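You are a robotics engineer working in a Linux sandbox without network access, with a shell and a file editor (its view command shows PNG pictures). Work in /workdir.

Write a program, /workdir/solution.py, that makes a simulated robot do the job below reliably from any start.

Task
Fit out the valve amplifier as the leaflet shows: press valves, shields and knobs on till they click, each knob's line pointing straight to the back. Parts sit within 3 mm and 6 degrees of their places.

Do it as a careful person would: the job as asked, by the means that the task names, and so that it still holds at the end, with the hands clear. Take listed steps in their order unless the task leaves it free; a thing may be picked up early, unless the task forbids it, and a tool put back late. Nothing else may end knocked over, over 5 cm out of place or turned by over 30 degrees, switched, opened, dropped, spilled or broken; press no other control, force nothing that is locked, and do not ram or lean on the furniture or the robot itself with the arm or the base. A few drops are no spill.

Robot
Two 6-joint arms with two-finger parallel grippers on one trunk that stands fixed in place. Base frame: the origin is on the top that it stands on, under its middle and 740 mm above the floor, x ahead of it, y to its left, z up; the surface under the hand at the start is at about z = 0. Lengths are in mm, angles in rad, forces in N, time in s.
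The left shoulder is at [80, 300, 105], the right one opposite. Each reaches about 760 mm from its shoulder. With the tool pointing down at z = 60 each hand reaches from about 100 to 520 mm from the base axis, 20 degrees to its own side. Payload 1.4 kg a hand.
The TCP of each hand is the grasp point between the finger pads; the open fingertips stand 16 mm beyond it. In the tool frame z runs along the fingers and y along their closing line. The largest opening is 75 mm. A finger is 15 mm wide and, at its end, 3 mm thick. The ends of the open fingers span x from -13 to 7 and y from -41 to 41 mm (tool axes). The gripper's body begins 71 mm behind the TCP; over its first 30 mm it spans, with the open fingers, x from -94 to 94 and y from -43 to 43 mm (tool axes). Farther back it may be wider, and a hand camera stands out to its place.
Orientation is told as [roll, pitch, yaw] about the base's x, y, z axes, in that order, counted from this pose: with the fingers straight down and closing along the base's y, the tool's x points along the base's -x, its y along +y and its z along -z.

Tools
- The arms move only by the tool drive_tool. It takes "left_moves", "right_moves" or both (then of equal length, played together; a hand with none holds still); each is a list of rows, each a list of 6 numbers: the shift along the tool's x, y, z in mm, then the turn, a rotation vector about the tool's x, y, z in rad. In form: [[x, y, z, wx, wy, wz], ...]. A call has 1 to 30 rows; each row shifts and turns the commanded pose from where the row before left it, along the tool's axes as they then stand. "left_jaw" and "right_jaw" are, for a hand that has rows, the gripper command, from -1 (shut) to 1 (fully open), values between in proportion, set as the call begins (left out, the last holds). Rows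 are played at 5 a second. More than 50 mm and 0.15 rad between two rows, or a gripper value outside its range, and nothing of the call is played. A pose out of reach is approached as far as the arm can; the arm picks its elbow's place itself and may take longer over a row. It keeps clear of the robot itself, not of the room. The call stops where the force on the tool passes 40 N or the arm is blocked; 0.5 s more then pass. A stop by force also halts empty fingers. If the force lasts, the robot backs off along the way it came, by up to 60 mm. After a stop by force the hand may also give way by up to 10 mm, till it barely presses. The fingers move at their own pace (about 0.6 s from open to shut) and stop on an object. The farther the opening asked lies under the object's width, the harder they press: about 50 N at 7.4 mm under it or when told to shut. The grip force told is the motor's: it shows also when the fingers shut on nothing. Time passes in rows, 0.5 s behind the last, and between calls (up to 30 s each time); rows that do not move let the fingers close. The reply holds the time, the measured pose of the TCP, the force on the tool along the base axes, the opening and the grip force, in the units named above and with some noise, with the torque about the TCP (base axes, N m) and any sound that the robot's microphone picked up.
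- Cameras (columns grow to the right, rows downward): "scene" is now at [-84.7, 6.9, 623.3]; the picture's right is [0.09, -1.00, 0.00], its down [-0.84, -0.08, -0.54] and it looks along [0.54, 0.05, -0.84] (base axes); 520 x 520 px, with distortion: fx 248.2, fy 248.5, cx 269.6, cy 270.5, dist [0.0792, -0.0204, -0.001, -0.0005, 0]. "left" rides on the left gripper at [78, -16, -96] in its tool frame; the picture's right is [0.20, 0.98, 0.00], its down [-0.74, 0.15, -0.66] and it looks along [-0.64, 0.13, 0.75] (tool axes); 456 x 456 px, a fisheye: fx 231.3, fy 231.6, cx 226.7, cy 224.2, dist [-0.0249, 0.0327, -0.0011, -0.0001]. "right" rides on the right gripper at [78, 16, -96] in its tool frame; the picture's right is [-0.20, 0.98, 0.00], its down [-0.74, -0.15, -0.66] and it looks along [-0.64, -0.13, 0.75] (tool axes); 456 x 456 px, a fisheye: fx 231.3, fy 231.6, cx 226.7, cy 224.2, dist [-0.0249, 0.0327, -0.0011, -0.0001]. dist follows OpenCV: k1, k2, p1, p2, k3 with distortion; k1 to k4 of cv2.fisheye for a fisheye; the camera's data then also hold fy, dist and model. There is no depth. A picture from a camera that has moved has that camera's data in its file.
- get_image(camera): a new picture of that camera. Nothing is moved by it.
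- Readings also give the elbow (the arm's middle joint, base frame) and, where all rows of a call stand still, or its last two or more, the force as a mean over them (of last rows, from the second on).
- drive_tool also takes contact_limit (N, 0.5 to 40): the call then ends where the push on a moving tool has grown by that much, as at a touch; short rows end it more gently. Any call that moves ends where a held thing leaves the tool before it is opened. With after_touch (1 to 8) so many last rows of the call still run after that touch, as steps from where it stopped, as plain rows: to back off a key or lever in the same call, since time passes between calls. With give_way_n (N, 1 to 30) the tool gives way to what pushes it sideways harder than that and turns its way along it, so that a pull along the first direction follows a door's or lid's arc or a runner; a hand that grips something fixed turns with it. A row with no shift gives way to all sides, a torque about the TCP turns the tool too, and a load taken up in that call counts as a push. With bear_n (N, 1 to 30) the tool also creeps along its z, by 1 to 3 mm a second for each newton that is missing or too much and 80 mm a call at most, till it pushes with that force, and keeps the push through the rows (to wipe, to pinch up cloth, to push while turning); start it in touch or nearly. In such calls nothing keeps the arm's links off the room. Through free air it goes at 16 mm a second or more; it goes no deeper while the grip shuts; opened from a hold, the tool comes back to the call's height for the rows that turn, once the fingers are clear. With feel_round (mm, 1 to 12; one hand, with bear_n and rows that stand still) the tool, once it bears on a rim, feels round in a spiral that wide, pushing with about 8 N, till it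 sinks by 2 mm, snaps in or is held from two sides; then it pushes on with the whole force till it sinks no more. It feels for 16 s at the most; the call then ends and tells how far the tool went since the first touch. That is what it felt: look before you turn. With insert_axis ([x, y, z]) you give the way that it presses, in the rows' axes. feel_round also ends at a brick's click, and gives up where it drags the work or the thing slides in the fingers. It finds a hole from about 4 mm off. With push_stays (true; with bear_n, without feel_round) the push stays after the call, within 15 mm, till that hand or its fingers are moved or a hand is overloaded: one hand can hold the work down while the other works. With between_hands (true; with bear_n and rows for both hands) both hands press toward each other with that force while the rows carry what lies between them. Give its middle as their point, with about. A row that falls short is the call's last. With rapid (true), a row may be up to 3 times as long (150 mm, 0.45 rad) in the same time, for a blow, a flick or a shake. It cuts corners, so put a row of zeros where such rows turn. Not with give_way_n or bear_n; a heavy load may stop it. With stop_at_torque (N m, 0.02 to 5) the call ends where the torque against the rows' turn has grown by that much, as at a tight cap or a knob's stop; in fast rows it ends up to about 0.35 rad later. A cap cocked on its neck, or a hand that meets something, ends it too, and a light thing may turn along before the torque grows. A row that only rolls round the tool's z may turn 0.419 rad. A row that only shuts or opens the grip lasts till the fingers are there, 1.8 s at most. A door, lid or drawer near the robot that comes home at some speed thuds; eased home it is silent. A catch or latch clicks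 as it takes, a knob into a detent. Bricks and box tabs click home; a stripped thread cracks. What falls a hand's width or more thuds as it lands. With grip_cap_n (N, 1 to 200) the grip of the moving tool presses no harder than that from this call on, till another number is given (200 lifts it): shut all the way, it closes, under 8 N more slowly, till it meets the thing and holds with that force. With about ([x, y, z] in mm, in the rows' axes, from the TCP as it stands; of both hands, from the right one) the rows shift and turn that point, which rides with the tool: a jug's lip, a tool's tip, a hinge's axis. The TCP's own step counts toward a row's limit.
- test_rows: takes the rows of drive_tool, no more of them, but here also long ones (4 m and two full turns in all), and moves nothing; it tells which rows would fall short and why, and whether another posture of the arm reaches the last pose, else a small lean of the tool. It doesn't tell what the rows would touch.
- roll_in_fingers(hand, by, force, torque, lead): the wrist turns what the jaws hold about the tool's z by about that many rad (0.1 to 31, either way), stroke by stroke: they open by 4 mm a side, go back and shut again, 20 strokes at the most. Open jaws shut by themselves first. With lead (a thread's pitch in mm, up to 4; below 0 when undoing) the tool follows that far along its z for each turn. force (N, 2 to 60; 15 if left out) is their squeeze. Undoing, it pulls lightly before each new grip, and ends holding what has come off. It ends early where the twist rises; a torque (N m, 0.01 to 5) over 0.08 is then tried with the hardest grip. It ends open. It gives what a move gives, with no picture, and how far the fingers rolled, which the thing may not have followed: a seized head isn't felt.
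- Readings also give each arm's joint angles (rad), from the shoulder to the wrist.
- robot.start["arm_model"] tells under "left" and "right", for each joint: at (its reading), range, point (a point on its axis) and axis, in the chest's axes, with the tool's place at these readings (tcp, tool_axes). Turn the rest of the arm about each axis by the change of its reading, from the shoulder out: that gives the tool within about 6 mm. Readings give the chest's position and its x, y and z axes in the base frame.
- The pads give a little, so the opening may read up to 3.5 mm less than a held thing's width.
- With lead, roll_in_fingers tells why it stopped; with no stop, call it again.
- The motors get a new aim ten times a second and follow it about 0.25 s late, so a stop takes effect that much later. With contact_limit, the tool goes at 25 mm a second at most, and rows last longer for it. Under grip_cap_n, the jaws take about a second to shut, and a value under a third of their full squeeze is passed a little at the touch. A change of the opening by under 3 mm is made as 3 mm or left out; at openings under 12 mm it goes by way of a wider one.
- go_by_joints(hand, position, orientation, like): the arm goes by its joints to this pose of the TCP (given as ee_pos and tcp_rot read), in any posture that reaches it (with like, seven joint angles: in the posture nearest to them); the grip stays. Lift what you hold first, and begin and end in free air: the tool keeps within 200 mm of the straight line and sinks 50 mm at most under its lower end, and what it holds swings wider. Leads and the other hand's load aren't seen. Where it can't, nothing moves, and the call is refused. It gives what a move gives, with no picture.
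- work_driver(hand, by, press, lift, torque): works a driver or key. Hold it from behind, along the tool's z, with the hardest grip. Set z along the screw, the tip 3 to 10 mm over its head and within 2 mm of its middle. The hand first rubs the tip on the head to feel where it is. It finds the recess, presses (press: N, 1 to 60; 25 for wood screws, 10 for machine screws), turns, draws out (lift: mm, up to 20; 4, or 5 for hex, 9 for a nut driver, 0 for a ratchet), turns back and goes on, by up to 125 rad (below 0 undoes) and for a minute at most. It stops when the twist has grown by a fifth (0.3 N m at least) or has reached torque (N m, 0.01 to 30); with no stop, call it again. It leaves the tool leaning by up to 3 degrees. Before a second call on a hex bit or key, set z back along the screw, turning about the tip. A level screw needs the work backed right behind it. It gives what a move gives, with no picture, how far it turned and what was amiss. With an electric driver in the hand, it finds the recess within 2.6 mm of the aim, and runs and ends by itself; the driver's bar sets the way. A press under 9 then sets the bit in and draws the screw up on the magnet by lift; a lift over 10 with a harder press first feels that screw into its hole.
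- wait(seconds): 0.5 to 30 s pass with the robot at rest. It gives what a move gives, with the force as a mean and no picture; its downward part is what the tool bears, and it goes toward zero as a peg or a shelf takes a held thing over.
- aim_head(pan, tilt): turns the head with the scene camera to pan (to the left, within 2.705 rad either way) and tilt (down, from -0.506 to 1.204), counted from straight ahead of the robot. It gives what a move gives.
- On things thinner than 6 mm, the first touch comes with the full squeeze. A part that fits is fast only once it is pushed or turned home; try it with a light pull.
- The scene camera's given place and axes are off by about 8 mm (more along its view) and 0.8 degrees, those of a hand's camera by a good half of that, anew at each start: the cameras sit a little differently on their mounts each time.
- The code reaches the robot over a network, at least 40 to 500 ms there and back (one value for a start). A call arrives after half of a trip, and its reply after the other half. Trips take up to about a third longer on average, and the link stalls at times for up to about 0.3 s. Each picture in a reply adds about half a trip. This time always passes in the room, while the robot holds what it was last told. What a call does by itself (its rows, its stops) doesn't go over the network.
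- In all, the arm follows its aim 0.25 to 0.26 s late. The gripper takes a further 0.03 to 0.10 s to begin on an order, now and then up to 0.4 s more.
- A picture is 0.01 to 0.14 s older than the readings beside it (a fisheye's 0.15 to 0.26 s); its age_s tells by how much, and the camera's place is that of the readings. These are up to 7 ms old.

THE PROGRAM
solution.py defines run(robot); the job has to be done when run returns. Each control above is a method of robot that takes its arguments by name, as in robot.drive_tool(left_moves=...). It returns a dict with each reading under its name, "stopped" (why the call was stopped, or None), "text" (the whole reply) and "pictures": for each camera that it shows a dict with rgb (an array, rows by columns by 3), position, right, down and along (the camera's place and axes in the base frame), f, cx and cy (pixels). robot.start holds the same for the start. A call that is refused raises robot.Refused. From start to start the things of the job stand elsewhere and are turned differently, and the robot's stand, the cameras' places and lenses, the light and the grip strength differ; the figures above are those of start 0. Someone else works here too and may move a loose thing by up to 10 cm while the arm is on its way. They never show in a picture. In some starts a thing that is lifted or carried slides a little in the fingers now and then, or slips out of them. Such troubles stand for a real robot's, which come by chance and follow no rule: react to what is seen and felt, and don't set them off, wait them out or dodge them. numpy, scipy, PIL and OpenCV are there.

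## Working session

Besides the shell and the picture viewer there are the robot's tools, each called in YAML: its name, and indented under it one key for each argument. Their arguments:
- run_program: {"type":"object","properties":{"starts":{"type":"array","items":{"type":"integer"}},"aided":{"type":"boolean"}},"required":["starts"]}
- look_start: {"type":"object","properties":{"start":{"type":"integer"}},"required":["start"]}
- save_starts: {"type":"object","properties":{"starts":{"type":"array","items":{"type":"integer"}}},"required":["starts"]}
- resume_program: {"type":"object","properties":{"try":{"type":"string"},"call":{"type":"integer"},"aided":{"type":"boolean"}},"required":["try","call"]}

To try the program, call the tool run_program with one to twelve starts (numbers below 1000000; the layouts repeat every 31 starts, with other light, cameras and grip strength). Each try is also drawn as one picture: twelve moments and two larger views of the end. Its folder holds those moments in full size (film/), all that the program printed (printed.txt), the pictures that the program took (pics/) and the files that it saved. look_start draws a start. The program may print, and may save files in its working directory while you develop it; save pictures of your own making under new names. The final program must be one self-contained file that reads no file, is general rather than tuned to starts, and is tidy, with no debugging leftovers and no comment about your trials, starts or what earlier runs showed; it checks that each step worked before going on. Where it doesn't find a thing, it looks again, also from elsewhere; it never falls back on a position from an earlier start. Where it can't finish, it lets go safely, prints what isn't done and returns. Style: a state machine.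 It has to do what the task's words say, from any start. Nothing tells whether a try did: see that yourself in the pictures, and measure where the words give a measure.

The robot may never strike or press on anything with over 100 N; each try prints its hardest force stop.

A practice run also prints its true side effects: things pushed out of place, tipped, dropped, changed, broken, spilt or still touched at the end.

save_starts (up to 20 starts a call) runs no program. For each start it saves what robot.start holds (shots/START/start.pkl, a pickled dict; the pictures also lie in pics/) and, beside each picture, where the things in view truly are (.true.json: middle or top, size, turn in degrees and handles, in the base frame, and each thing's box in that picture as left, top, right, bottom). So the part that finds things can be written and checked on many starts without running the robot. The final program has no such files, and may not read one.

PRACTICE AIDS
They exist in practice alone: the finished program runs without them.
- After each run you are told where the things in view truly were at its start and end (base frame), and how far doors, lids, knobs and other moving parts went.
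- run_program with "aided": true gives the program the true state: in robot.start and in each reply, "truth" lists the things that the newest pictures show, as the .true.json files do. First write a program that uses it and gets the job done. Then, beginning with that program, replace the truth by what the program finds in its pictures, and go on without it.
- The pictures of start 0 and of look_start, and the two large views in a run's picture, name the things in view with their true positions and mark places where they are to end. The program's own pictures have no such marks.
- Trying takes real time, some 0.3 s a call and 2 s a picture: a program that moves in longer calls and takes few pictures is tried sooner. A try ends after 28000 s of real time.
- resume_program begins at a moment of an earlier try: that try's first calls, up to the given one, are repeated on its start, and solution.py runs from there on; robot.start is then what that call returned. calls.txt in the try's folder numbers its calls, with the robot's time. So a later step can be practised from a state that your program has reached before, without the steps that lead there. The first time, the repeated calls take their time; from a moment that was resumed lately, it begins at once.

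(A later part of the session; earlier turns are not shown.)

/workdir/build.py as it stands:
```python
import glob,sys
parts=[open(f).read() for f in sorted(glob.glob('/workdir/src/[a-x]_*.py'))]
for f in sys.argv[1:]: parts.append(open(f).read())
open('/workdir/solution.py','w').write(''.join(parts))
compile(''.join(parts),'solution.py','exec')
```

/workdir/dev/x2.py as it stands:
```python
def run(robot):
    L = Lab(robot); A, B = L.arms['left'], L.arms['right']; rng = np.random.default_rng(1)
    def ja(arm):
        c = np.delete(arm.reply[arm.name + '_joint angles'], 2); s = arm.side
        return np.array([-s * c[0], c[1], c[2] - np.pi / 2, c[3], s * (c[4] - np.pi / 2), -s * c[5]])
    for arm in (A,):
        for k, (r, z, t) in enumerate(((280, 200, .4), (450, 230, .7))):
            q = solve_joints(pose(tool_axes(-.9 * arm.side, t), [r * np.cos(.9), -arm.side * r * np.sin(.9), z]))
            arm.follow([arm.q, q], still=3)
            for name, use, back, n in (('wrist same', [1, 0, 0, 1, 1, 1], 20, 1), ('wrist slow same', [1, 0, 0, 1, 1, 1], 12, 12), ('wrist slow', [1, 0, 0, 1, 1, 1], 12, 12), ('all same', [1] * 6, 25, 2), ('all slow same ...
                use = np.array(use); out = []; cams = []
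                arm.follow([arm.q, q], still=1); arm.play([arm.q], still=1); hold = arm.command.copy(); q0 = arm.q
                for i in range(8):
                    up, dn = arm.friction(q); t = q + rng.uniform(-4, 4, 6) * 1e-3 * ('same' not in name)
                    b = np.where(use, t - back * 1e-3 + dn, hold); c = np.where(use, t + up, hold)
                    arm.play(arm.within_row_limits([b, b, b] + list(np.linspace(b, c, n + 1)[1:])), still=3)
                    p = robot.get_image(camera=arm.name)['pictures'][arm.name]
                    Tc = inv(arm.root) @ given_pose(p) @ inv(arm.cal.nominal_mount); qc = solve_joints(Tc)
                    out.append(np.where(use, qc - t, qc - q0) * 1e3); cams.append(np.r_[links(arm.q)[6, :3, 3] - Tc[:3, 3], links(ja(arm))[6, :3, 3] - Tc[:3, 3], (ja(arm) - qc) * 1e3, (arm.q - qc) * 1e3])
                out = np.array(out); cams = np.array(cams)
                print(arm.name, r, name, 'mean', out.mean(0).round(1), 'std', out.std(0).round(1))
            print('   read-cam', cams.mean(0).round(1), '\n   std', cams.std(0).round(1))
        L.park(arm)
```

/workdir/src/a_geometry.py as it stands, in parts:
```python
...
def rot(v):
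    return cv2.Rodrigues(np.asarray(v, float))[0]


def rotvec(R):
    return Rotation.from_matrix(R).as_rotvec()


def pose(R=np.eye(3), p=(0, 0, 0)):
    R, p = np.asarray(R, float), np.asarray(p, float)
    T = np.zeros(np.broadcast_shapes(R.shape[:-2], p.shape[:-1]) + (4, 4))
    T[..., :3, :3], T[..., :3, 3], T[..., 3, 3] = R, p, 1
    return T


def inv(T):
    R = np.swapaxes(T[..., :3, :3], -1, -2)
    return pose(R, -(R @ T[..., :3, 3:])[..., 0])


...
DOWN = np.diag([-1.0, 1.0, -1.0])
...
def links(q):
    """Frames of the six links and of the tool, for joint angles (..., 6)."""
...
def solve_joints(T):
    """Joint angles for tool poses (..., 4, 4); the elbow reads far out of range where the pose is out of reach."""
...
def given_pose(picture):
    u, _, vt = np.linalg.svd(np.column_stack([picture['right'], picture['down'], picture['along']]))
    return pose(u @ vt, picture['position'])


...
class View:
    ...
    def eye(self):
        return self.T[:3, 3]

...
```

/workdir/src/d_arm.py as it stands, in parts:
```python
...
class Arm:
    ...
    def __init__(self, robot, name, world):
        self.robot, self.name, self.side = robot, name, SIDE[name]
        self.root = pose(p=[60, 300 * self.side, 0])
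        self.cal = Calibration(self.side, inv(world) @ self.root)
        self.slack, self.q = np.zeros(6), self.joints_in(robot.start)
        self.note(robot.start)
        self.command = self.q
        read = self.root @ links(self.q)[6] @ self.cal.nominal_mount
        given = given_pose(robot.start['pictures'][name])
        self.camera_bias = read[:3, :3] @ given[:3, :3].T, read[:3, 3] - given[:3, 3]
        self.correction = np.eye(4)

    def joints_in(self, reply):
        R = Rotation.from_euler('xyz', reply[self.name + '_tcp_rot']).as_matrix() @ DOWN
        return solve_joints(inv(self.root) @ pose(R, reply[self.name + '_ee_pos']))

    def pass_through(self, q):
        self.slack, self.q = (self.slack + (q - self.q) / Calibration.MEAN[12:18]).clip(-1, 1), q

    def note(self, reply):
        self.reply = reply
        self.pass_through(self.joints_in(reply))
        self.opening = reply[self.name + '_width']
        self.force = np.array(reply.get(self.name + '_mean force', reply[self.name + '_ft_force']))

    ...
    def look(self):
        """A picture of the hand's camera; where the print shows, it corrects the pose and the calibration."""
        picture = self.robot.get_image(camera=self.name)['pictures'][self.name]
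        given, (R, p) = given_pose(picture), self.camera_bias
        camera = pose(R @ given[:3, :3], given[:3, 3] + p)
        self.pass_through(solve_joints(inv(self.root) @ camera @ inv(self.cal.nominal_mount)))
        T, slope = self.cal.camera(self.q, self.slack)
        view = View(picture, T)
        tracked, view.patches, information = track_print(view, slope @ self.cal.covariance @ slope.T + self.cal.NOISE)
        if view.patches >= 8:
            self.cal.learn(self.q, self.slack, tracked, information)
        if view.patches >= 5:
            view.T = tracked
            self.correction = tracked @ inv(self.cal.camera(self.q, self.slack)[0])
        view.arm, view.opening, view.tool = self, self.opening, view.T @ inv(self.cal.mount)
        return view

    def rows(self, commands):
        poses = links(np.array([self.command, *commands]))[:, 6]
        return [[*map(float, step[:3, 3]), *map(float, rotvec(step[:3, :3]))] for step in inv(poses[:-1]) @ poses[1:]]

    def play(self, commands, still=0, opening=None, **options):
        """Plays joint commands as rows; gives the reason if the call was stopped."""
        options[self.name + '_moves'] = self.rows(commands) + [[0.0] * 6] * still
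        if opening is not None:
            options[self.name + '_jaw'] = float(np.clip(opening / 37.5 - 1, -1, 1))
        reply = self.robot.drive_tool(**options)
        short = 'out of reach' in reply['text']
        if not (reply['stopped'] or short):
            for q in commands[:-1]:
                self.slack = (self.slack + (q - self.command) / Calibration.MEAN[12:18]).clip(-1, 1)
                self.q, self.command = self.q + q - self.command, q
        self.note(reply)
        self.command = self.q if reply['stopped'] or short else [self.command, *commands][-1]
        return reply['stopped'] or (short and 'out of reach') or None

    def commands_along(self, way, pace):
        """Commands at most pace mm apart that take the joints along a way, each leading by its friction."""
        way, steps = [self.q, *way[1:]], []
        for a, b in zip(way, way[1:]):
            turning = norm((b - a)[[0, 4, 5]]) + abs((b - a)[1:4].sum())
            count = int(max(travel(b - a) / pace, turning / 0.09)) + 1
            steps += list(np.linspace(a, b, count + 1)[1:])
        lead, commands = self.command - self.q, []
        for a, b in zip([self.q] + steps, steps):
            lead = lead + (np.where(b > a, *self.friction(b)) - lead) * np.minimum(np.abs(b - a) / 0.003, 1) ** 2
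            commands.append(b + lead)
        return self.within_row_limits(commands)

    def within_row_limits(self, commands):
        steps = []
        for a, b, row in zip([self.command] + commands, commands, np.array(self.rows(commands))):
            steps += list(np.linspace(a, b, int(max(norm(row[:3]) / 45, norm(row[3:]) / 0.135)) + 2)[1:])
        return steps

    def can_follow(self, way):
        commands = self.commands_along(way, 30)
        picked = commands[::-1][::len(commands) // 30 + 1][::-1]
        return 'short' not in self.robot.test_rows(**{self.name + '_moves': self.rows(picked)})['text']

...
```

```bash
cd /workdir && python3 - <<'E'
s=open('src/d_arm.py').read()
s=s.replace('''        self.command = self.q
        read = self.root @ links(self.q)[6] @ self.cal.nominal_mount
        given = given_pose(robot.start['pictures'][name])
        self.camera_bias = read[:3, :3] @ given[:3, :3].T, read[:3, 3] - given[:3, 3]
''','''        self.command = self.q
''')
s=s.replace('''        given, (R, p) = given_pose(picture), self.camera_bias
        camera = pose(R @ given[:3, :3], given[:3, 3] + p)
        self.pass_through(solve_joints(inv(self.root) @ camera @ inv(self.cal.nominal_mount)))
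''','')
a=s.index("    def rows(self");b=s.index("    def commands_along")
s=s[:a]+'''    def rows(self, commands):
        """Rows that lead through joint commands, in whole tenths of a mm and mrad, and the command that they end at."""
        aim, rows = links(self.command)[6], []
        for goal in links(np.reshape(commands, (-1, 6)))[:, 6]:
            step = inv(aim) @ goal
            shift, spin = step[:3, 3].round(1), rotvec(step[:3, :3]).round(3)
            rows.append([*map(float, shift), *map(float, spin)])
            aim = aim @ pose(rot(spin), shift)
        return rows, solve_joints(aim)

    def play(self, commands, still=0, opening=None, **options):
        """Plays joint commands as rows; gives the reason if the call was stopped."""
        rows, last = self.rows(commands)
        options[self.name + '_moves'] = rows + [[0.0] * 6] * still
        if opening is not None:
            options[self.name + '_jaw'] = float(np.clip(opening / 37.5 - 1, -1, 1))
        reply = self.robot.drive_tool(**options)
        stopped = reply['stopped'] or ('out of reach' if 'out of reach' in reply['text'] else None)
        if len(commands) > 3 and not stopped:
            self.pass_through(self.joints_in(reply) + commands[-4] - commands[-1])
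        self.note(reply)
        self.command = self.q if stopped else last
        return stopped

'''+s[b:]
s=s.replace("np.array(self.rows(commands))):","np.array(self.rows(commands)[0])):").replace("self.rows(picked)})","self.rows(picked)[0]})")
open('src/d_arm.py','w').write(s)
s=open('dev/x2.py').read()
s=s.replace('''                    p = robot.get_image(camera=arm.name)['pictures'][arm.name]
                    Tc = inv(arm.root) @ given_pose(p) @ inv(arm.cal.nominal_mount); qc = solve_joints(Tc)
''','''                    qc = arm.q; Tc = links(qc)[6]
''').replace("print('   read-cam'","#")
open('dev/x2.py','w').write(s)
E
python3 build.py dev/x_common.py dev/x2.py
```

```text
(no output)
```

run_program:
  starts: [22]
  aided: true

```text
start 22: the program ran to its end; ended at 374 s after 124 calls; force stops 0; side effects: none; picture: runs/014_start22/film.png
truly, at the start (base frame, mm): small preamp valve middle [261.0, 403.0, 39.0], turned -93.0 degrees; small preamp valve middle [258.0, 341.0, 39.0], turned -93.0 degrees; small preamp valve middle [255.0, 279.0, 39.0], turned -93.0 degrees; valve shield middle [327.0, -183.0, 40.0], turned -90.0 degrees; valve shield middle [327.0, -245.0, 40.0], turned -90.0 degrees; valve shield middle [327.0, -307.0, 40.0], turned -90.0 degrees; power valve middle [328.0, 338.0, 53.0], turned -93.0 degrees; power valve middle [325.0, 276.0, 53.0], turned -93.0 degrees; rectifier valve middle [331.0, 400.0, 55.0], turned -93.0 degrees; control knob middle [255.0, -176.0, 18.0], turned -90.0 degrees; control knob middle [255.0, -222.0, 18.0], turned -90.0 degrees; control knob middle [195.0, -273.0, 14.0], turned -31.0 degrees; control knob middle [255.0, -314.0, 18.0], turned -90.0 degrees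; red patch plug middle [444.0, -365.0, 7.0], turned -90.0 degrees; valve board middle [286.0, 340.0, 11.0], turned -93.0 degrees; red patch plug middle [444.0, -405.0, 7.0], turned -90.0 degrees
truly, at the end (base frame, mm): small preamp valve middle [261.0, 403.0, 39.0], turned -93.0 degrees; small preamp valve middle [258.0, 341.0, 39.0], turned -93.0 degrees; small preamp valve middle [255.0, 279.0, 39.0], turned -93.0 degrees; valve shield middle [327.0, -183.0, 40.0], turned -90.0 degrees; valve shield middle [327.0, -245.0, 40.0], turned -90.0 degrees; valve shield middle [327.0, -307.0, 40.0], turned -90.0 degrees; power valve middle [328.0, 338.0, 53.0], turned -93.0 degrees; power valve middle [325.0, 276.0, 53.0], turned -93.0 degrees; rectifier valve middle [331.0, 400.0, 55.0], turned -93.0 degrees; control knob middle [255.0, -176.0, 18.0], turned -90.0 degrees; control knob middle [255.0, -222.0, 18.0], turned -90.0 degrees; control knob middle [195.0, -273.0, 14.0], turned -31.0 degrees; control knob middle [255.0, -314.0, 18.0], turned -90.0 degrees; red patch plug middle [444.0, -365.0, 7.0], turned -90.0 degrees; red patch plug middle [444.0, -405.0, 7.0], turned -90.0 degrees; red patch lead middle [329.0, -385.0, 3.0]
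left 280 wrist same mean [ 4.   0.8 -1.   4.3 -2.9  5.6] std [2.7 0.8 1.3 3.5 1.2 2.3]
left 280 wrist slow same mean [ 2.4  0.9 -1.9  3.8 -0.   4.9] std [1.9 0.6 0.6 2.3 2.5 1.9]
left 280 wrist slow mean [ 3.1  0.6 -1.9  4.2 -3.9 10.7] std [2.  0.7 1.1 3.3 2.  2.3]
left 280 all same mean [ 2.1  0.7  2.   2.2 -1.5 10.9] std [3.4 2.5 4.  3.7 4.4 2.2]
left 280 all slow same mean [ 4.9  4.5 -3.1  8.4 -7.5 17.1] std [2.6 3.1 3.4 2.7 3.1 2.4]
left 280 j4 same mean [ 1.4  1.  -4.4 13.2 -2.1  5. ] std [0.8 0.6 1.  3.1 0.9 1.9]
left 450 wrist same mean [ -0.3  -0.5  -1.4   8.2 -10.4  10.5] std [2.6 0.8 3.3 7.  2.8 1. ]
left 450 wrist slow same mean [ -1.6   0.9  -2.8  12.4 -10.9  12.9] std [1.1 0.7 1.5 4.2 2.3 1.8]
left 450 wrist slow mean [ -0.7   0.8  -4.   11.2 -10.2  11.2] std [1.3 0.7 2.1 3.6 2.2 2.3]
left 450 all same mean [  0.1  16.7 -11.2  16.  -11.8  12.9] std [3.7 5.5 6.7 3.5 3.  3.7]
left 450 all slow same mean [ -2.6   6.1  -4.2  10.5 -10.1  15.7] std [1.3 1.8 3.  2.7 3.5 3.2]
left 450 j4 same mean [ 1.5 -0.  -2.3  7.3 -5.   4.4] std [1.  0.7 1.3 3.9 2.  0.6]
```

```bash
cd /workdir && cat > dev/x2.py <<'E'
def run(robot):
    def d(rows, tag):
        r = robot.drive_tool(left_moves=rows + [[0] * 6] * 2)
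        print(tag, r['left_ee_pos'], r['left_joint angles'], [l[-18:] for l in r['text'].split('\n') if 'allow' in l and 'left' in l])
    d([[0] * 6], 'zero')
    for s in (.0004, .0014, .0026, .0144):
        d([[0, 0, 0, 0, 0, s]] * 25, f'{s*25:.3f} in rows')
    for i in range(6): d([[0, 0, 0, 0, 0, -.0014]], 'call -.0014')
    for i in range(4): d([[0, 0, 0, 0, 0, -.0304]], 'call -.0304')
    for i in range(4): d([[0, 10, 0, 0, 0, 0]], 'y+10')
    for i in range(4): d([[0, -10, 0, 0, 0, 0]], 'y-10')
    for i in range(6): d([[0, 20, 0, 0, 0, 0], [0, -20, 0, 0, 0, 0]] * 6, 'to and fro')
    for i in range(6): d([[0, 0, 0, .04, .04, .04], [0, 0, 0, -.04, -.04, -.04]] * 6, 'to and fro turn')
    for i in range(3): d([[0, .04, 0, 0, 0, 0]] * 28, 'y 1.12')
    for i in range(3): d([[0, .44, 0, 0, 0, 0]] * 28, 'y 12.32')
E
python3 build.py dev/x2.py
```

```text
(no output)
```

run_program:
  starts: [22]

```text
start 22: the program ran to its end; ended at 133 s after 41 calls; force stops 0; side effects: none; picture: runs/015_start22/film.png
truly, at the start (base frame, mm): small preamp valve middle [261.0, 403.0, 39.0], turned -93.0 degrees; small preamp valve middle [258.0, 341.0, 39.0], turned -93.0 degrees; small preamp valve middle [255.0, 279.0, 39.0], turned -93.0 degrees; valve shield middle [327.0, -183.0, 40.0], turned -90.0 degrees; valve shield middle [327.0, -245.0, 40.0], turned -90.0 degrees; valve shield middle [327.0, -307.0, 40.0], turned -90.0 degrees; power valve middle [328.0, 338.0, 53.0], turned -93.0 degrees; power valve middle [325.0, 276.0, 53.0], turned -93.0 degrees; rectifier valve middle [331.0, 400.0, 55.0], turned -93.0 degrees; control knob middle [255.0, -176.0, 18.0], turned -90.0 degrees; control knob middle [255.0, -222.0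, 18.0], turned -90.0 degrees; control knob middle [195.0, -273.0, 14.0], turned -31.0 degrees; control knob middle [255.0, -314.0, 18.0], turned -90.0 degrees; red patch plug middle [444.0, -365.0, 7.0], turned -90.0 degrees; valve board middle [286.0, 340.0, 11.0], turned -93.0 degrees; red patch plug middle [444.0, -405.0, 7.0], turned -90.0 degrees
truly, at the end (base frame, mm): small preamp valve middle [261.0, 403.0, 39.0], turned -93.0 degrees; small preamp valve middle [258.0, 341.0, 39.0], turned -93.0 degrees; small preamp valve middle [255.0, 279.0, 39.0], turned -93.0 degrees; valve shield middle [327.0, -183.0, 40.0], turned -90.0 degrees; valve shield middle [327.0, -245.0, 40.0], turned -90.0 degrees; valve shield middle [327.0, -307.0, 40.0], turned -90.0 degrees; power valve middle [328.0, 338.0, 53.0], turned -93.0 degrees; power valve middle [325.0, 276.0, 53.0], turned -93.0 degrees; rectifier valve middle [331.0, 400.0, 55.0], turned -93.0 degrees; control knob middle [255.0, -176.0, 18.0], turned -90.0 degrees; control knob middle [255.0, -222.0, 18.0], turned -90.0 degrees; control knob middle [195.0, -273.0, 14.0], turned -31.0 degrees; control knob middle [255.0, -314.0, 18.0], turned -90.0 degrees; red patch plug middle [444.0, -365.0, 7.0], turned -90.0 degrees; valve board middle [286.0, 340.0, 11.0], turned -93.0 degrees; red patch plug middle [444.0, -405.0, 7.0], turned -90.0 degrees
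'f: [1.745, -2.443]']
y+10 [406.6, 321.7, 115.9] [-0.023, 0.447, 0.0, 1.311, 1.375, 1.562, -0.354] ['f: [1.745, -2.443]']
y+10 [409.9, 329.8, 115.9] [-0.044, 0.464, 0.0, 1.286, 1.384, 1.562, -0.375] ['f: [1.571, -2.443]']
y-10 [410.4, 325.3, 116.5] [-0.03, 0.464, 0.0, 1.285, 1.384, 1.562, -0.372] ['f: [1.745, -2.443]']
y-10 [405.6, 316.0, 111.8] [-0.007, 0.463, 0.0, 1.306, 1.386, 1.562, -0.349] ['f: [1.745, -2.443]']
y-10 [402.3, 305.5, 108.4] [0.021, 0.463, 0.0, 1.323, 1.382, 1.56, -0.321] ['f: [1.745, -2.443]']
y-10 [399.2, 295.9, 109.1] [0.045, 0.45, 0.0, 1.337, 1.379, 1.56, -0.297] ['f: [1.745, -2.443]']
to and fro [399.3, 295.8, 109.3] [0.045, 0.45, 0.0, 1.337, 1.379, 1.56, -0.297] ['f: [1.745, -2.443]']
to and fro [398.9, 295.8, 107.3] [0.045, 0.45, 0.0, 1.346, 1.372, 1.56, -0.297] ['f: [1.745, -2.443]']
to and fro [401.1, 295.3, 109.2] [0.047, 0.45, 0.0, 1.337, 1.372, 1.56, -0.297] ['f: [1.745, -2.443]']
to and fro [400.2, 294.5, 109.2] [0.049, 0.449, 0.0, 1.339, 1.372, 1.56, -0.293] ['f: [1.745, -2.443]']
to and fro [401.0, 297.8, 109.7] [0.04, 0.449, 0.0, 1.337, 1.372, 1.56, -0.302] ['f: [1.745, -2.443]']
to and fro [401.0, 295.7, 110.0] [0.045, 0.449, 0.0, 1.337, 1.372, 1.56, -0.297] ['f: [1.745, -2.443]']
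to and fro turn [399.0, 295.0, 107.7] [0.045, 0.447, 0.0, 1.347, 1.368, 1.555, -0.298] ['f: [1.745, -2.443]']
to and fro turn [399.7, 295.0, 108.7] [0.045, 0.447, 0.0, 1.344, 1.37, 1.553, -0.298] ['f: [1.745, -2.443]']
to and fro turn [399.4, 294.8, 109.2] [0.045, 0.447, 0.0, 1.342, 1.374, 1.553, -0.298] ['f: [1.745, -2.443]']
to and fro turn [399.7, 295.0, 108.2] [0.045, 0.447, 0.0, 1.346, 1.368, 1.553, -0.3] ['f: [1.745, -2.443]']
to and fro turn [399.1, 294.9, 108.0] [0.045, 0.447, 0.0, 1.347, 1.37, 1.553, -0.298] ['f: [1.745, -2.443]']
to and fro turn [398.9, 294.8, 109.5] [0.045, 0.447, 0.0, 1.34, 1.377, 1.553, -0.298] ['f: [1.745, -2.443]']
y 1.12 [399.0, 294.7, 109.4] [0.045, 0.445, 0.0, 1.342, 1.375, 1.553, -0.298] ['f: [1.745, -2.443]']
y 1.12 [398.7, 294.7, 109.5] [0.045, 0.445, 0.0, 1.344, 1.374, 1.553, -0.298] ['f: [1.745, -2.443]']
y 1.12 [398.5, 294.6, 109.6] [0.045, 0.443, 0.0, 1.346, 1.374, 1.553, -0.297] ['f: [1.745, -2.443]']
y 12.32 [398.6, 302.8, 109.5] [0.024, 0.443, 0.0, 1.346, 1.374, 1.555, -0.311] ['f: [1.745, -2.443]']
y 12.32 [403.0, 312.4, 113.2] [-0.002, 0.443, 0.0, 1.328, 1.374, 1.555, -0.335] ['f: [1.745, -2.443]']
y 12.32 [407.3, 323.6, 116.3] [-0.03, 0.45, 0.0, 1.306, 1.377, 1.557, -0.363] ['f: [1.745, -2.443]']
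```

```bash
cd /workdir && head -22 runs/015_start22/printed.txt; sed -n 5,7p runs/014_start22/calls.txt | cut -c1-600
```

```text
zero [398.3, 294.3, 113.7] [0.01, 0.433, 0.0, 1.342, 1.368, 1.56, 0.014] ['f: [2.094, -2.094]']
0.010 in rows [398.4, 294.4, 113.7] [0.009, 0.433, 0.0, 1.342, 1.368, 1.56, 0.012] ['f: [2.094, -2.094]']
0.035 in rows [398.4, 294.7, 113.7] [0.012, 0.433, 0.0, 1.342, 1.368, 1.56, -0.016] ['f: [2.094, -2.094]']
0.065 in rows [398.7, 296.6, 113.5] [0.014, 0.433, 0.0, 1.342, 1.368, 1.56, -0.077] ['of: [1.92, -2.269]']
0.360 in rows [399.9, 296.0, 111.8] [0.056, 0.431, 0.0, 1.353, 1.368, 1.56, -0.394] ['f: [1.571, -2.618]']
call -.0014 [399.8, 295.9, 111.7] [0.056, 0.431, 0.0, 1.353, 1.368, 1.56, -0.396] ['f: [1.571, -2.618]']
call -.0014 [399.8, 295.9, 111.7] [0.056, 0.431, 0.0, 1.353, 1.368, 1.56, -0.396] ['f: [1.571, -2.618]']
call -.0014 [399.7, 295.9, 111.7] [0.056, 0.431, 0.0, 1.353, 1.368, 1.56, -0.396] ['f: [1.571, -2.618]']
call -.0014 [399.6, 295.8, 111.7] [0.056, 0.431, 0.0, 1.354, 1.368, 1.56, -0.396] ['f: [1.571, -2.618]']
call -.0014 [399.5, 295.8, 111.7] [0.056, 0.431, 0.0, 1.354, 1.368, 1.56, -0.396] ['f: [1.571, -2.618]']
call -.0014 [399.4, 295.7, 111.7] [0.058, 0.431, 0.0, 1.354, 1.368, 1.56, -0.396] ['f: [1.571, -2.618]']
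call -.0304 [399.2, 295.5, 111.6] [0.056, 0.431, 0.0, 1.354, 1.368, 1.56, -0.377] ['f: [1.745, -2.443]']
call -.0304 [398.4, 294.9, 111.5] [0.054, 0.431, 0.0, 1.354, 1.368, 1.56, -0.351] ['f: [1.745, -2.443]']
call -.0304 [397.7, 294.9, 111.4] [0.052, 0.431, 0.0, 1.354, 1.368, 1.56, -0.33] ['f: [1.745, -2.443]']
call -.0304 [397.5, 294.2, 111.6] [0.051, 0.431, 0.0, 1.354, 1.368, 1.56, -0.298] ['f: [1.745, -2.443]']
y+10 [400.4, 301.4, 114.0] [0.03, 0.431, 0.0, 1.342, 1.368, 1.56, -0.304] ['f: [1.745, -2.443]']
y+10 [402.3, 311.2, 115.7] [0.003, 0.431, 0.0, 1.333, 1.37, 1.562, -0.328] ['f: [1.745, -2.443]']
y+10 [406.6, 321.7, 115.9] [-0.023, 0.447, 0.0, 1.311, 1.375, 1.562, -0.354] ['f: [1.745, -2.443]']
y+10 [409.9, 329.8, 115.9] [-0.044, 0.464, 0.0, 1.286, 1.384, 1.562, -0.375] ['f: [1.571, -2.443]']
y-10 [410.4, 325.3, 116.5] [-0.03, 0.464, 0.0, 1.285, 1.384, 1.562, -0.372] ['f: [1.745, -2.443]']
y-10 [405.6, 316.0, 111.8] [-0.007, 0.463, 0.0, 1.306, 1.386, 1.562, -0.349] ['f: [1.745, -2.443]']
y-10 [402.3, 305.5, 108.4] [0.021, 0.463, 0.0, 1.323, 1.382, 1.56, -0.321] ['f: [1.745, -2.443]']
5 10.8 s drive_tool
6 13.0 s drive_tool
7 15.1 s drive_tool
```

```bash
cd /workdir && cat > dev/x2.py <<'E'
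def run(robot):
    np.set_printoptions(precision=1, suppress=True, linewidth=200)
    def d(rows): return robot.drive_tool(left_moves=[[float(x) for x in r] for r in rows] + [[0] * 6] * 2)
    def rd(r): return pose(Rotation.from_euler('xyz', r['left_tcp_rot']).as_matrix() @ DOWN, r['left_ee_pos'])
    def measure(tag):
        Q = []
        for s in (1, -1, 1, -1):
            a = s * np.array([0, 20, 20, 0, 0, 0]); b = s * np.array([0, 0, 0, .06, -.06, .06])
            T = rd(d([a, b, 0 * a, -b, -a])); Q.append(np.r_[T[:3, 3], 1e3 * rotvec(T[:3, :3] @ DOWN)])
        print(tag, np.mean(Q, 0))
    d([[40, 0, -25, 0, .1, 0], [40, 0, -25, 0, .1, 0]]); d([[0, 0, 0, 0, -.1, 0]] * 4)
    measure('first'); measure('again')
    for i in range(6): d([[0, 0, 0, 0, 0, .0004]] * 27 + [[0, 0, 0, 0, 0, -.0108]])
    measure('roll .0004')
    for i in range(6): d([[0, .04, 0, 0, 0, 0]] * 27 + [[0, -1.08, 0, 0, 0, 0]])
    measure('y .04')
    for i in range(6): d([[0, 0, 0, 0, 0, .0044]] * 27 + [[0, 0, 0, 0, 0, -.1188]])
    measure('roll .0044')
    for i in range(30): d([[0] * 6])
    measure('zero calls')
    for i in range(30): d([[0, .2, 0, 0, 0, .002]])
    S = np.linalg.matrix_power(pose(rot([0, 0, .002]), [0, .2, 0]), 30); S = inv(S); d([[*S[:3, 3], *rotvec(S[:3, :3])]])
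    measure('small calls')
    rng = np.random.default_rng(0); S = pose(rot([.03, -.04, .05]), [10, 15, -8]); I = inv(S)
    for i in range(3): d([[*S[:3, 3], *rotvec(S[:3, :3])], [*I[:3, 3], *rotvec(I[:3, :3])]] * 10)
    measure('mixed')
    for i in range(3):
        P = [np.eye(4)] + [pose(rot(.05 * np.array([np.sin(t), 1 - np.cos(t), np.sin(t)])), 15 * np.array([1 - np.cos(t), np.sin(t), 0])) for t in np.arange(1, 25) * np.pi / 3]
        d([[*D[:3, 3], *rotvec(D[:3, :3])] for D in (inv(a) @ b for a, b in zip(P, P[1:]))])
    measure('loops')
E
python3 build.py dev/x2.py
```

```text
(no output)
```

run_program:
  starts: [22]
  aided: true

```text
start 22: the program ran to its end; ended at 318 s after 123 calls; force stops 0; side effects: none; picture: runs/016_start22/film.png
truly, at the start (base frame, mm): small preamp valve middle [261.0, 403.0, 39.0], turned -93.0 degrees; small preamp valve middle [258.0, 341.0, 39.0], turned -93.0 degrees; small preamp valve middle [255.0, 279.0, 39.0], turned -93.0 degrees; valve shield middle [327.0, -183.0, 40.0], turned -90.0 degrees; valve shield middle [327.0, -245.0, 40.0], turned -90.0 degrees; valve shield middle [327.0, -307.0, 40.0], turned -90.0 degrees; power valve middle [328.0, 338.0, 53.0], turned -93.0 degrees; power valve middle [325.0, 276.0, 53.0], turned -93.0 degrees; rectifier valve middle [331.0, 400.0, 55.0], turned -93.0 degrees; control knob middle [255.0, -176.0, 18.0], turned -90.0 degrees; control knob middle [255.0, -222.0, 18.0], turned -90.0 degrees; control knob middle [195.0, -273.0, 14.0], turned -31.0 degrees; control knob middle [255.0, -314.0, 18.0], turned -90.0 degrees; red patch plug middle [444.0, -365.0, 7.0], turned -90.0 degrees; valve board middle [286.0, 340.0, 11.0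], turned -93.0 degrees; red patch plug middle [444.0, -405.0, 7.0], turned -90.0 degrees
truly, at the end (base frame, mm): small preamp valve middle [261.0, 403.0, 39.0], turned -93.0 degrees; small preamp valve middle [258.0, 341.0, 39.0], turned -93.0 degrees; small preamp valve middle [255.0, 279.0, 39.0], turned -93.0 degrees; valve shield middle [327.0, -183.0, 40.0], turned -90.0 degrees; valve shield middle [327.0, -245.0, 40.0], turned -90.0 degrees; valve shield middle [327.0, -307.0, 40.0], turned -90.0 degrees; power valve middle [328.0, 338.0, 53.0], turned -93.0 degrees; power valve middle [325.0, 276.0, 53.0], turned -93.0 degrees; rectifier valve middle [331.0, 400.0, 55.0], turned -93.0 degrees; control knob middle [255.0, -176.0, 18.0], turned -90.0 degrees; control knob middle [255.0, -222.0, 18.0], turned -90.0 degrees; control knob middle [195.0, -273.0, 14.0], turned -31.0 degrees; control knob middle [255.0, -314.0, 18.0], turned -90.0 degrees; red patch plug middle [444.0, -365.0, 7.0], turned -90.0 degrees; valve board middle [286.0, 340.0, 11.0], turned -93.0 degrees; red patch plug middle [444.0, -405.0, 7.0], turned -90.0 degrees
first [ 352.5  295.3  140.3  -10.7 -276.5    5.6]
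again [ 352.4  295.2  139.9   -9.1 -276.5    8.2]
roll .0004 [ 351.7  294.8  140.6  -10.1 -279.3   14.6]
y .04 [ 351.5  288.5  139.1  -10.8 -276.3   15. ]
roll .0044 [ 352.6  288.7  140.4  -10.  -280.1   22.2]
zero calls [ 351.9  288.9  139.7  -11.2 -276.9   21.1]
small calls [ 352.2  288.7  140.1  -10.7 -279.6   24.5]
mixed [ 351.5  290.1  141.2  -11.3 -278.1   23.7]
loops [ 352.7  289.4  139.6  -11.4 -277.1   23.5]
```

```bash
cd /workdir && ls && wc -l src/*.py dev/*.py && cat src/a_geometry.py
```

```text
build.py
dev
kin.py
lst.py
mont.py
pics
runs
shots
solution.py
src
start0
  219 src/a_geometry.py
  202 src/b_amp.py
  165 src/c_space.py
  169 src/d_arm.py
   46 dev/amp.py
  161 dev/base.py
   23 dev/cal1.py
   37 dev/cal2.py
    3 dev/lib.py
   48 dev/meas.py
   33 dev/mkmap.py
   48 dev/mkmap2.py
   49 dev/mkmap3.py
   11 dev/show.py
   21 dev/stiff.py
   24 dev/t_cal.py
   23 dev/t_fric.py
   15 dev/t_id.py
   39 dev/t_self.py
   23 dev/t_self2.py
   48 dev/x1.py
   30 dev/x2.py
   85 dev/x_common.py
 1522 total
import base64
import zlib

import cv2
import numpy as np
from scipy.optimize import least_squares
from scipy.spatial.transform import Rotation

DEG = np.pi / 180
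EX, EY, EZ = np.eye(3)


# ---------------------------------------------------------------- geometry

def rot(v):
    return cv2.Rodrigues(np.asarray(v, float))[0]


def rotvec(R):
    return Rotation.from_matrix(R).as_rotvec()


def pose(R=np.eye(3), p=(0, 0, 0)):
    R, p = np.asarray(R, float), np.asarray(p, float)
    T = np.zeros(np.broadcast_shapes(R.shape[:-2], p.shape[:-1]) + (4, 4))
    T[..., :3, :3], T[..., :3, 3], T[..., 3, 3] = R, p, 1
    return T


def inv(T):
    R = np.swapaxes(T[..., :3, :3], -1, -2)
    return pose(R, -(R @ T[..., :3, 3:])[..., 0])


def apply(T, X):
    return np.asarray(X, float) @ np.swapaxes(T[..., :3, :3], -1, -2) + T[..., None, :3, 3] \
        if T.ndim > 2 else np.asarray(X, float) @ T[:3, :3].T + T[:3, 3]


def moved(T, shift):
    return pose(T[..., :3, :3], T[..., :3, 3] + shift)


def nudged(T, x):
    """T turned by the rotation vector x[:3] and shifted by x[3:], in its own axes."""
    return T @ pose(rot(x[:3]), x[3:])


def norm(v):
    return np.sqrt(np.square(v).sum(-1))


def unit(v):
    v = np.asarray(v, float)
    return v / (norm(v)[..., None] + 1e-12)


def wrap(angle):
    return (angle + np.pi) % (2 * np.pi) - np.pi


def turn(axis, angle):
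    """Rotations about a coordinate axis (0, 1 or 2) for an array of angles."""
    c, s = np.cos(angle), np.sin(angle)
    i, j = (axis + 1) % 3, (axis + 2) % 3
    R = np.zeros(np.shape(angle) + (3, 3))
    R[..., axis, axis], R[..., i, i], R[..., j, j], R[..., i, j], R[..., j, i] = 1, c, c, -s, s
    return R


def frame_along(axis):
    """A rotation that takes z to the given axis."""
    x = unit(np.cross(EY if abs(axis[1]) < 0.9 else EX, axis))
    return np.column_stack([x, np.cross(axis, x), axis])


# ---------------------------------------------------------------- kinematics
# Joints: azimuth, shoulder, elbow, wrist pitch, wrist yaw, roll; the frame sits under the arm's base axis.

SIDE = {'left': 1.0, 'right': -1.0}
DOWN = np.diag([-1.0, 1.0, -1.0])
JOINT_AXIS = (2, 1, 1, 1, 2, 0)
JOINT_AT = np.array([[0, 0, 0], [20, 0, 105], [0, 0, 264], [245, 0, 60], [74, 0, 0], [0, 0, 0]], float)
JOINT_LOW = np.array([-2.3, -1.535, -1.535, -1.535, -1.3, -2.059])
JOINT_HIGH = np.array([2.3, 2.059, 1.483, 1.535, 1.3, 2.059])
FLANGE = pose([[0, 0, 1], [0, 1, 0], [-1, 0, 0]], [166.3, 0, -44])
LINK_MASSES = [(1, (0, 0, 189), 1.4), (2, (177, 0, 43), 0.9), (3, (74, 0, 0), 0.45), (4, (35, 0, 0), 0.35),
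               (5, (76, 0, -4), 0.6)]


def links(q):
    """Frames of the six links and of the tool, for joint angles (..., 6)."""
    T, frames = np.eye(4), []
    for i in range(6):
        T = T @ pose(turn(JOINT_AXIS[i], q[..., i]), JOINT_AT[i])
        frames.append(T)
    return np.stack(frames + [T @ FLANGE], -3)


def joint_axes(frames):
    return np.stack([frames[..., i, :3, JOINT_AXIS[i]] for i in range(6)], -2)


def jacobian(frames, point):
    """Rows 0 to 2: how the joints move a point that rides on the tool; rows 3 to 5: how they turn it."""
    axes = joint_axes(frames)
    return np.swapaxes(np.concatenate([np.cross(axes, point[..., None, :] - frames[..., :6, :3, 3]), axes], -1), -1, -2)


def gravity_torque(frames):
    axes, torque = joint_axes(frames), 0
    for link, at, mass in LINK_MASSES:
        lever = (frames[..., link, :3, :] @ [*at, 1])[..., None, :] - frames[..., :6, :3, 3]
        torque = torque + (np.arange(6) <= link) * (axes * np.cross(lever, -9.81e-3 * mass * EZ)).sum(-1)
    return torque


def solve_joints(T):
    """Joint angles for tool poses (..., 4, 4); the elbow reads far out of range where the pose is out of reach."""
    upper, fore, bend = 264.0, np.hypot(245, 60), np.arctan2(60, 245)
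    x, z = T[..., :3, 0], T[..., :3, 2]
    wrist = T[..., :3, 3] - 166.3 * z - 44.0 * x - 105 * EZ
    azimuth = np.arctan2(wrist[..., 1], wrist[..., 0])
    axes = turn(2, azimuth)
    out, side = axes[..., 0], axes[..., 1]
    yaw = np.arcsin(np.clip((z * side).sum(-1), -1, 1))
    pitch = np.arctan2(-z[..., 2], (z * out).sum(-1))
    normal = out * np.sin(pitch)[..., None] + EZ * np.cos(pitch)[..., None]
    roll = np.arctan2((x * np.cross(normal, z)).sum(-1), -(x * normal).sum(-1))
    reach, height = norm(wrist[..., :2]) - 20 - 74 * np.cos(pitch), wrist[..., 2] + 74 * np.sin(pitch)
    span = np.hypot(reach, height)
    cosine = (upper ** 2 + span ** 2 - fore ** 2) / (2 * upper * span)
    shoulder = np.arctan2(reach, height) - np.arccos(np.clip(cosine, -1, 1))
    slope = np.arctan2(upper * np.cos(shoulder) - height, reach - upper * np.sin(shoulder)) + bend
    elbow = np.where(np.abs(cosine) < 0.99, slope - shoulder, -3.0)
    return np.stack([azimuth, shoulder, elbow, pitch - slope, yaw, roll], -1)


def joint_margin(q):
    return np.minimum(q - JOINT_LOW, JOINT_HIGH - q).min(-1)


def tool_axes(heading, tilt=0.0, lean=0.0):
    """Fingers down with the camera behind, facing heading; tilt swings them forward, lean to the left."""
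    heading, tilt, lean = np.broadcast_arrays(heading, tilt, lean)
    return turn(2, heading) @ turn(0, lean) @ turn(1, -tilt) @ DOWN


def camera_mount(side):
    along, right = unit([-0.6433, 0.1332 * side, 0.7539]), np.array([0.203 * side, 0.9792, 0])
    right = unit(right - along * (along @ right))
    return pose(np.column_stack([right, np.cross(along, right), along]), [78.25, -16.2 * side, -96.1])


# ---------------------------------------------------------------- cameras

def given_pose(picture):
    u, _, vt = np.linalg.svd(np.column_stack([picture['right'], picture['down'], picture['along']]))
    return pose(u @ vt, picture['position'])


def sample(image, uv, method=cv2.INTER_LINEAR):
    uv = np.asarray(uv, np.float32)
    flat = uv.reshape(-1, 2)
    padded = np.concatenate([flat, np.zeros((-len(flat) % 512, 2), np.float32)]).reshape(-1, 512, 2)
    values = cv2.remap(image, padded, None, method).reshape(-1, *image.shape[2:])
    return values[:len(flat)].reshape(uv.shape[:-1] + image.shape[2:])


class View:
    """A picture, with its lens and the pose T of its camera."""

    def __init__(self, picture, T):
        self.rgb, self.T = np.asarray(picture['rgb']), T
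        self.focal = np.array([picture['f'], picture['fy']])
        self.centre = np.array([picture['cx'], picture['cy']])
        self.dist = np.asarray(picture['dist'], float)
        self.fisheye = picture['model'] == 'fisheye'

    @property
    def eye(self):
        return self.T[:3, 3]

    def project(self, X, T=None):
        T = self.T if T is None else T
        c, k = (np.asarray(X, float) - T[:3, 3]) @ T[:3, :3], self.dist
        if self.fisheye:
            r = norm(c[..., :2]) + 1e-9
            t = np.arctan2(r, c[..., 2])
            t2 = np.minimum(t * t, 2.5)
            ab = c[..., :2] * (t * (1 + t2 * (k[0] + t2 * (k[1] + t2 * (k[2] + t2 * k[3])))) / r)[..., None]
        else:
            ab = c[..., :2] / np.maximum(c[..., 2:], 1e-3)
            r2 = np.minimum(np.square(ab).sum(-1, keepdims=True), 3.0)
            tangential = k[[3, 2]]
            ab = ab * (1 + r2 * (k[0] + r2 * (k[1] + r2 * k[4])) + 2 * (ab @ tangential)[..., None]) + r2 * tangential
        return ab * self.focal + self.centre

    def rays(self, uv):
        ab, k = (np.asarray(uv, float) - self.centre) / self.focal, self.dist
        if self.fisheye:
            r = norm(ab)[..., None] + 1e-9
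            t = r
            for _ in range(6):
                t2 = t * t
                t = r / (1 + t2 * (k[0] + t2 * (k[1] + t2 * (k[2] + t2 * k[3]))))
            d = np.concatenate([ab / r * np.sin(t), np.cos(t)], -1)
        else:
            ab = cv2.undistortPoints(ab.reshape(-1, 1, 2), np.eye(3), k).reshape(ab.shape)
            d = unit(np.concatenate([ab, np.ones_like(ab[..., :1])], -1))
        return d @ self.T[:3, :3].T

    def on_plane(self, uv, z):
        d = self.rays(uv)
        return self.eye + d * (z - self.eye[2]) / d[..., 2:]

    def inside(self, uv, border=4):
        within = ((uv > border) & (uv < self.rgb.shape[0] - 1 - border)).all(-1)
        return within & (norm(uv - self.centre) < 268 - border) if self.fisheye else within
```

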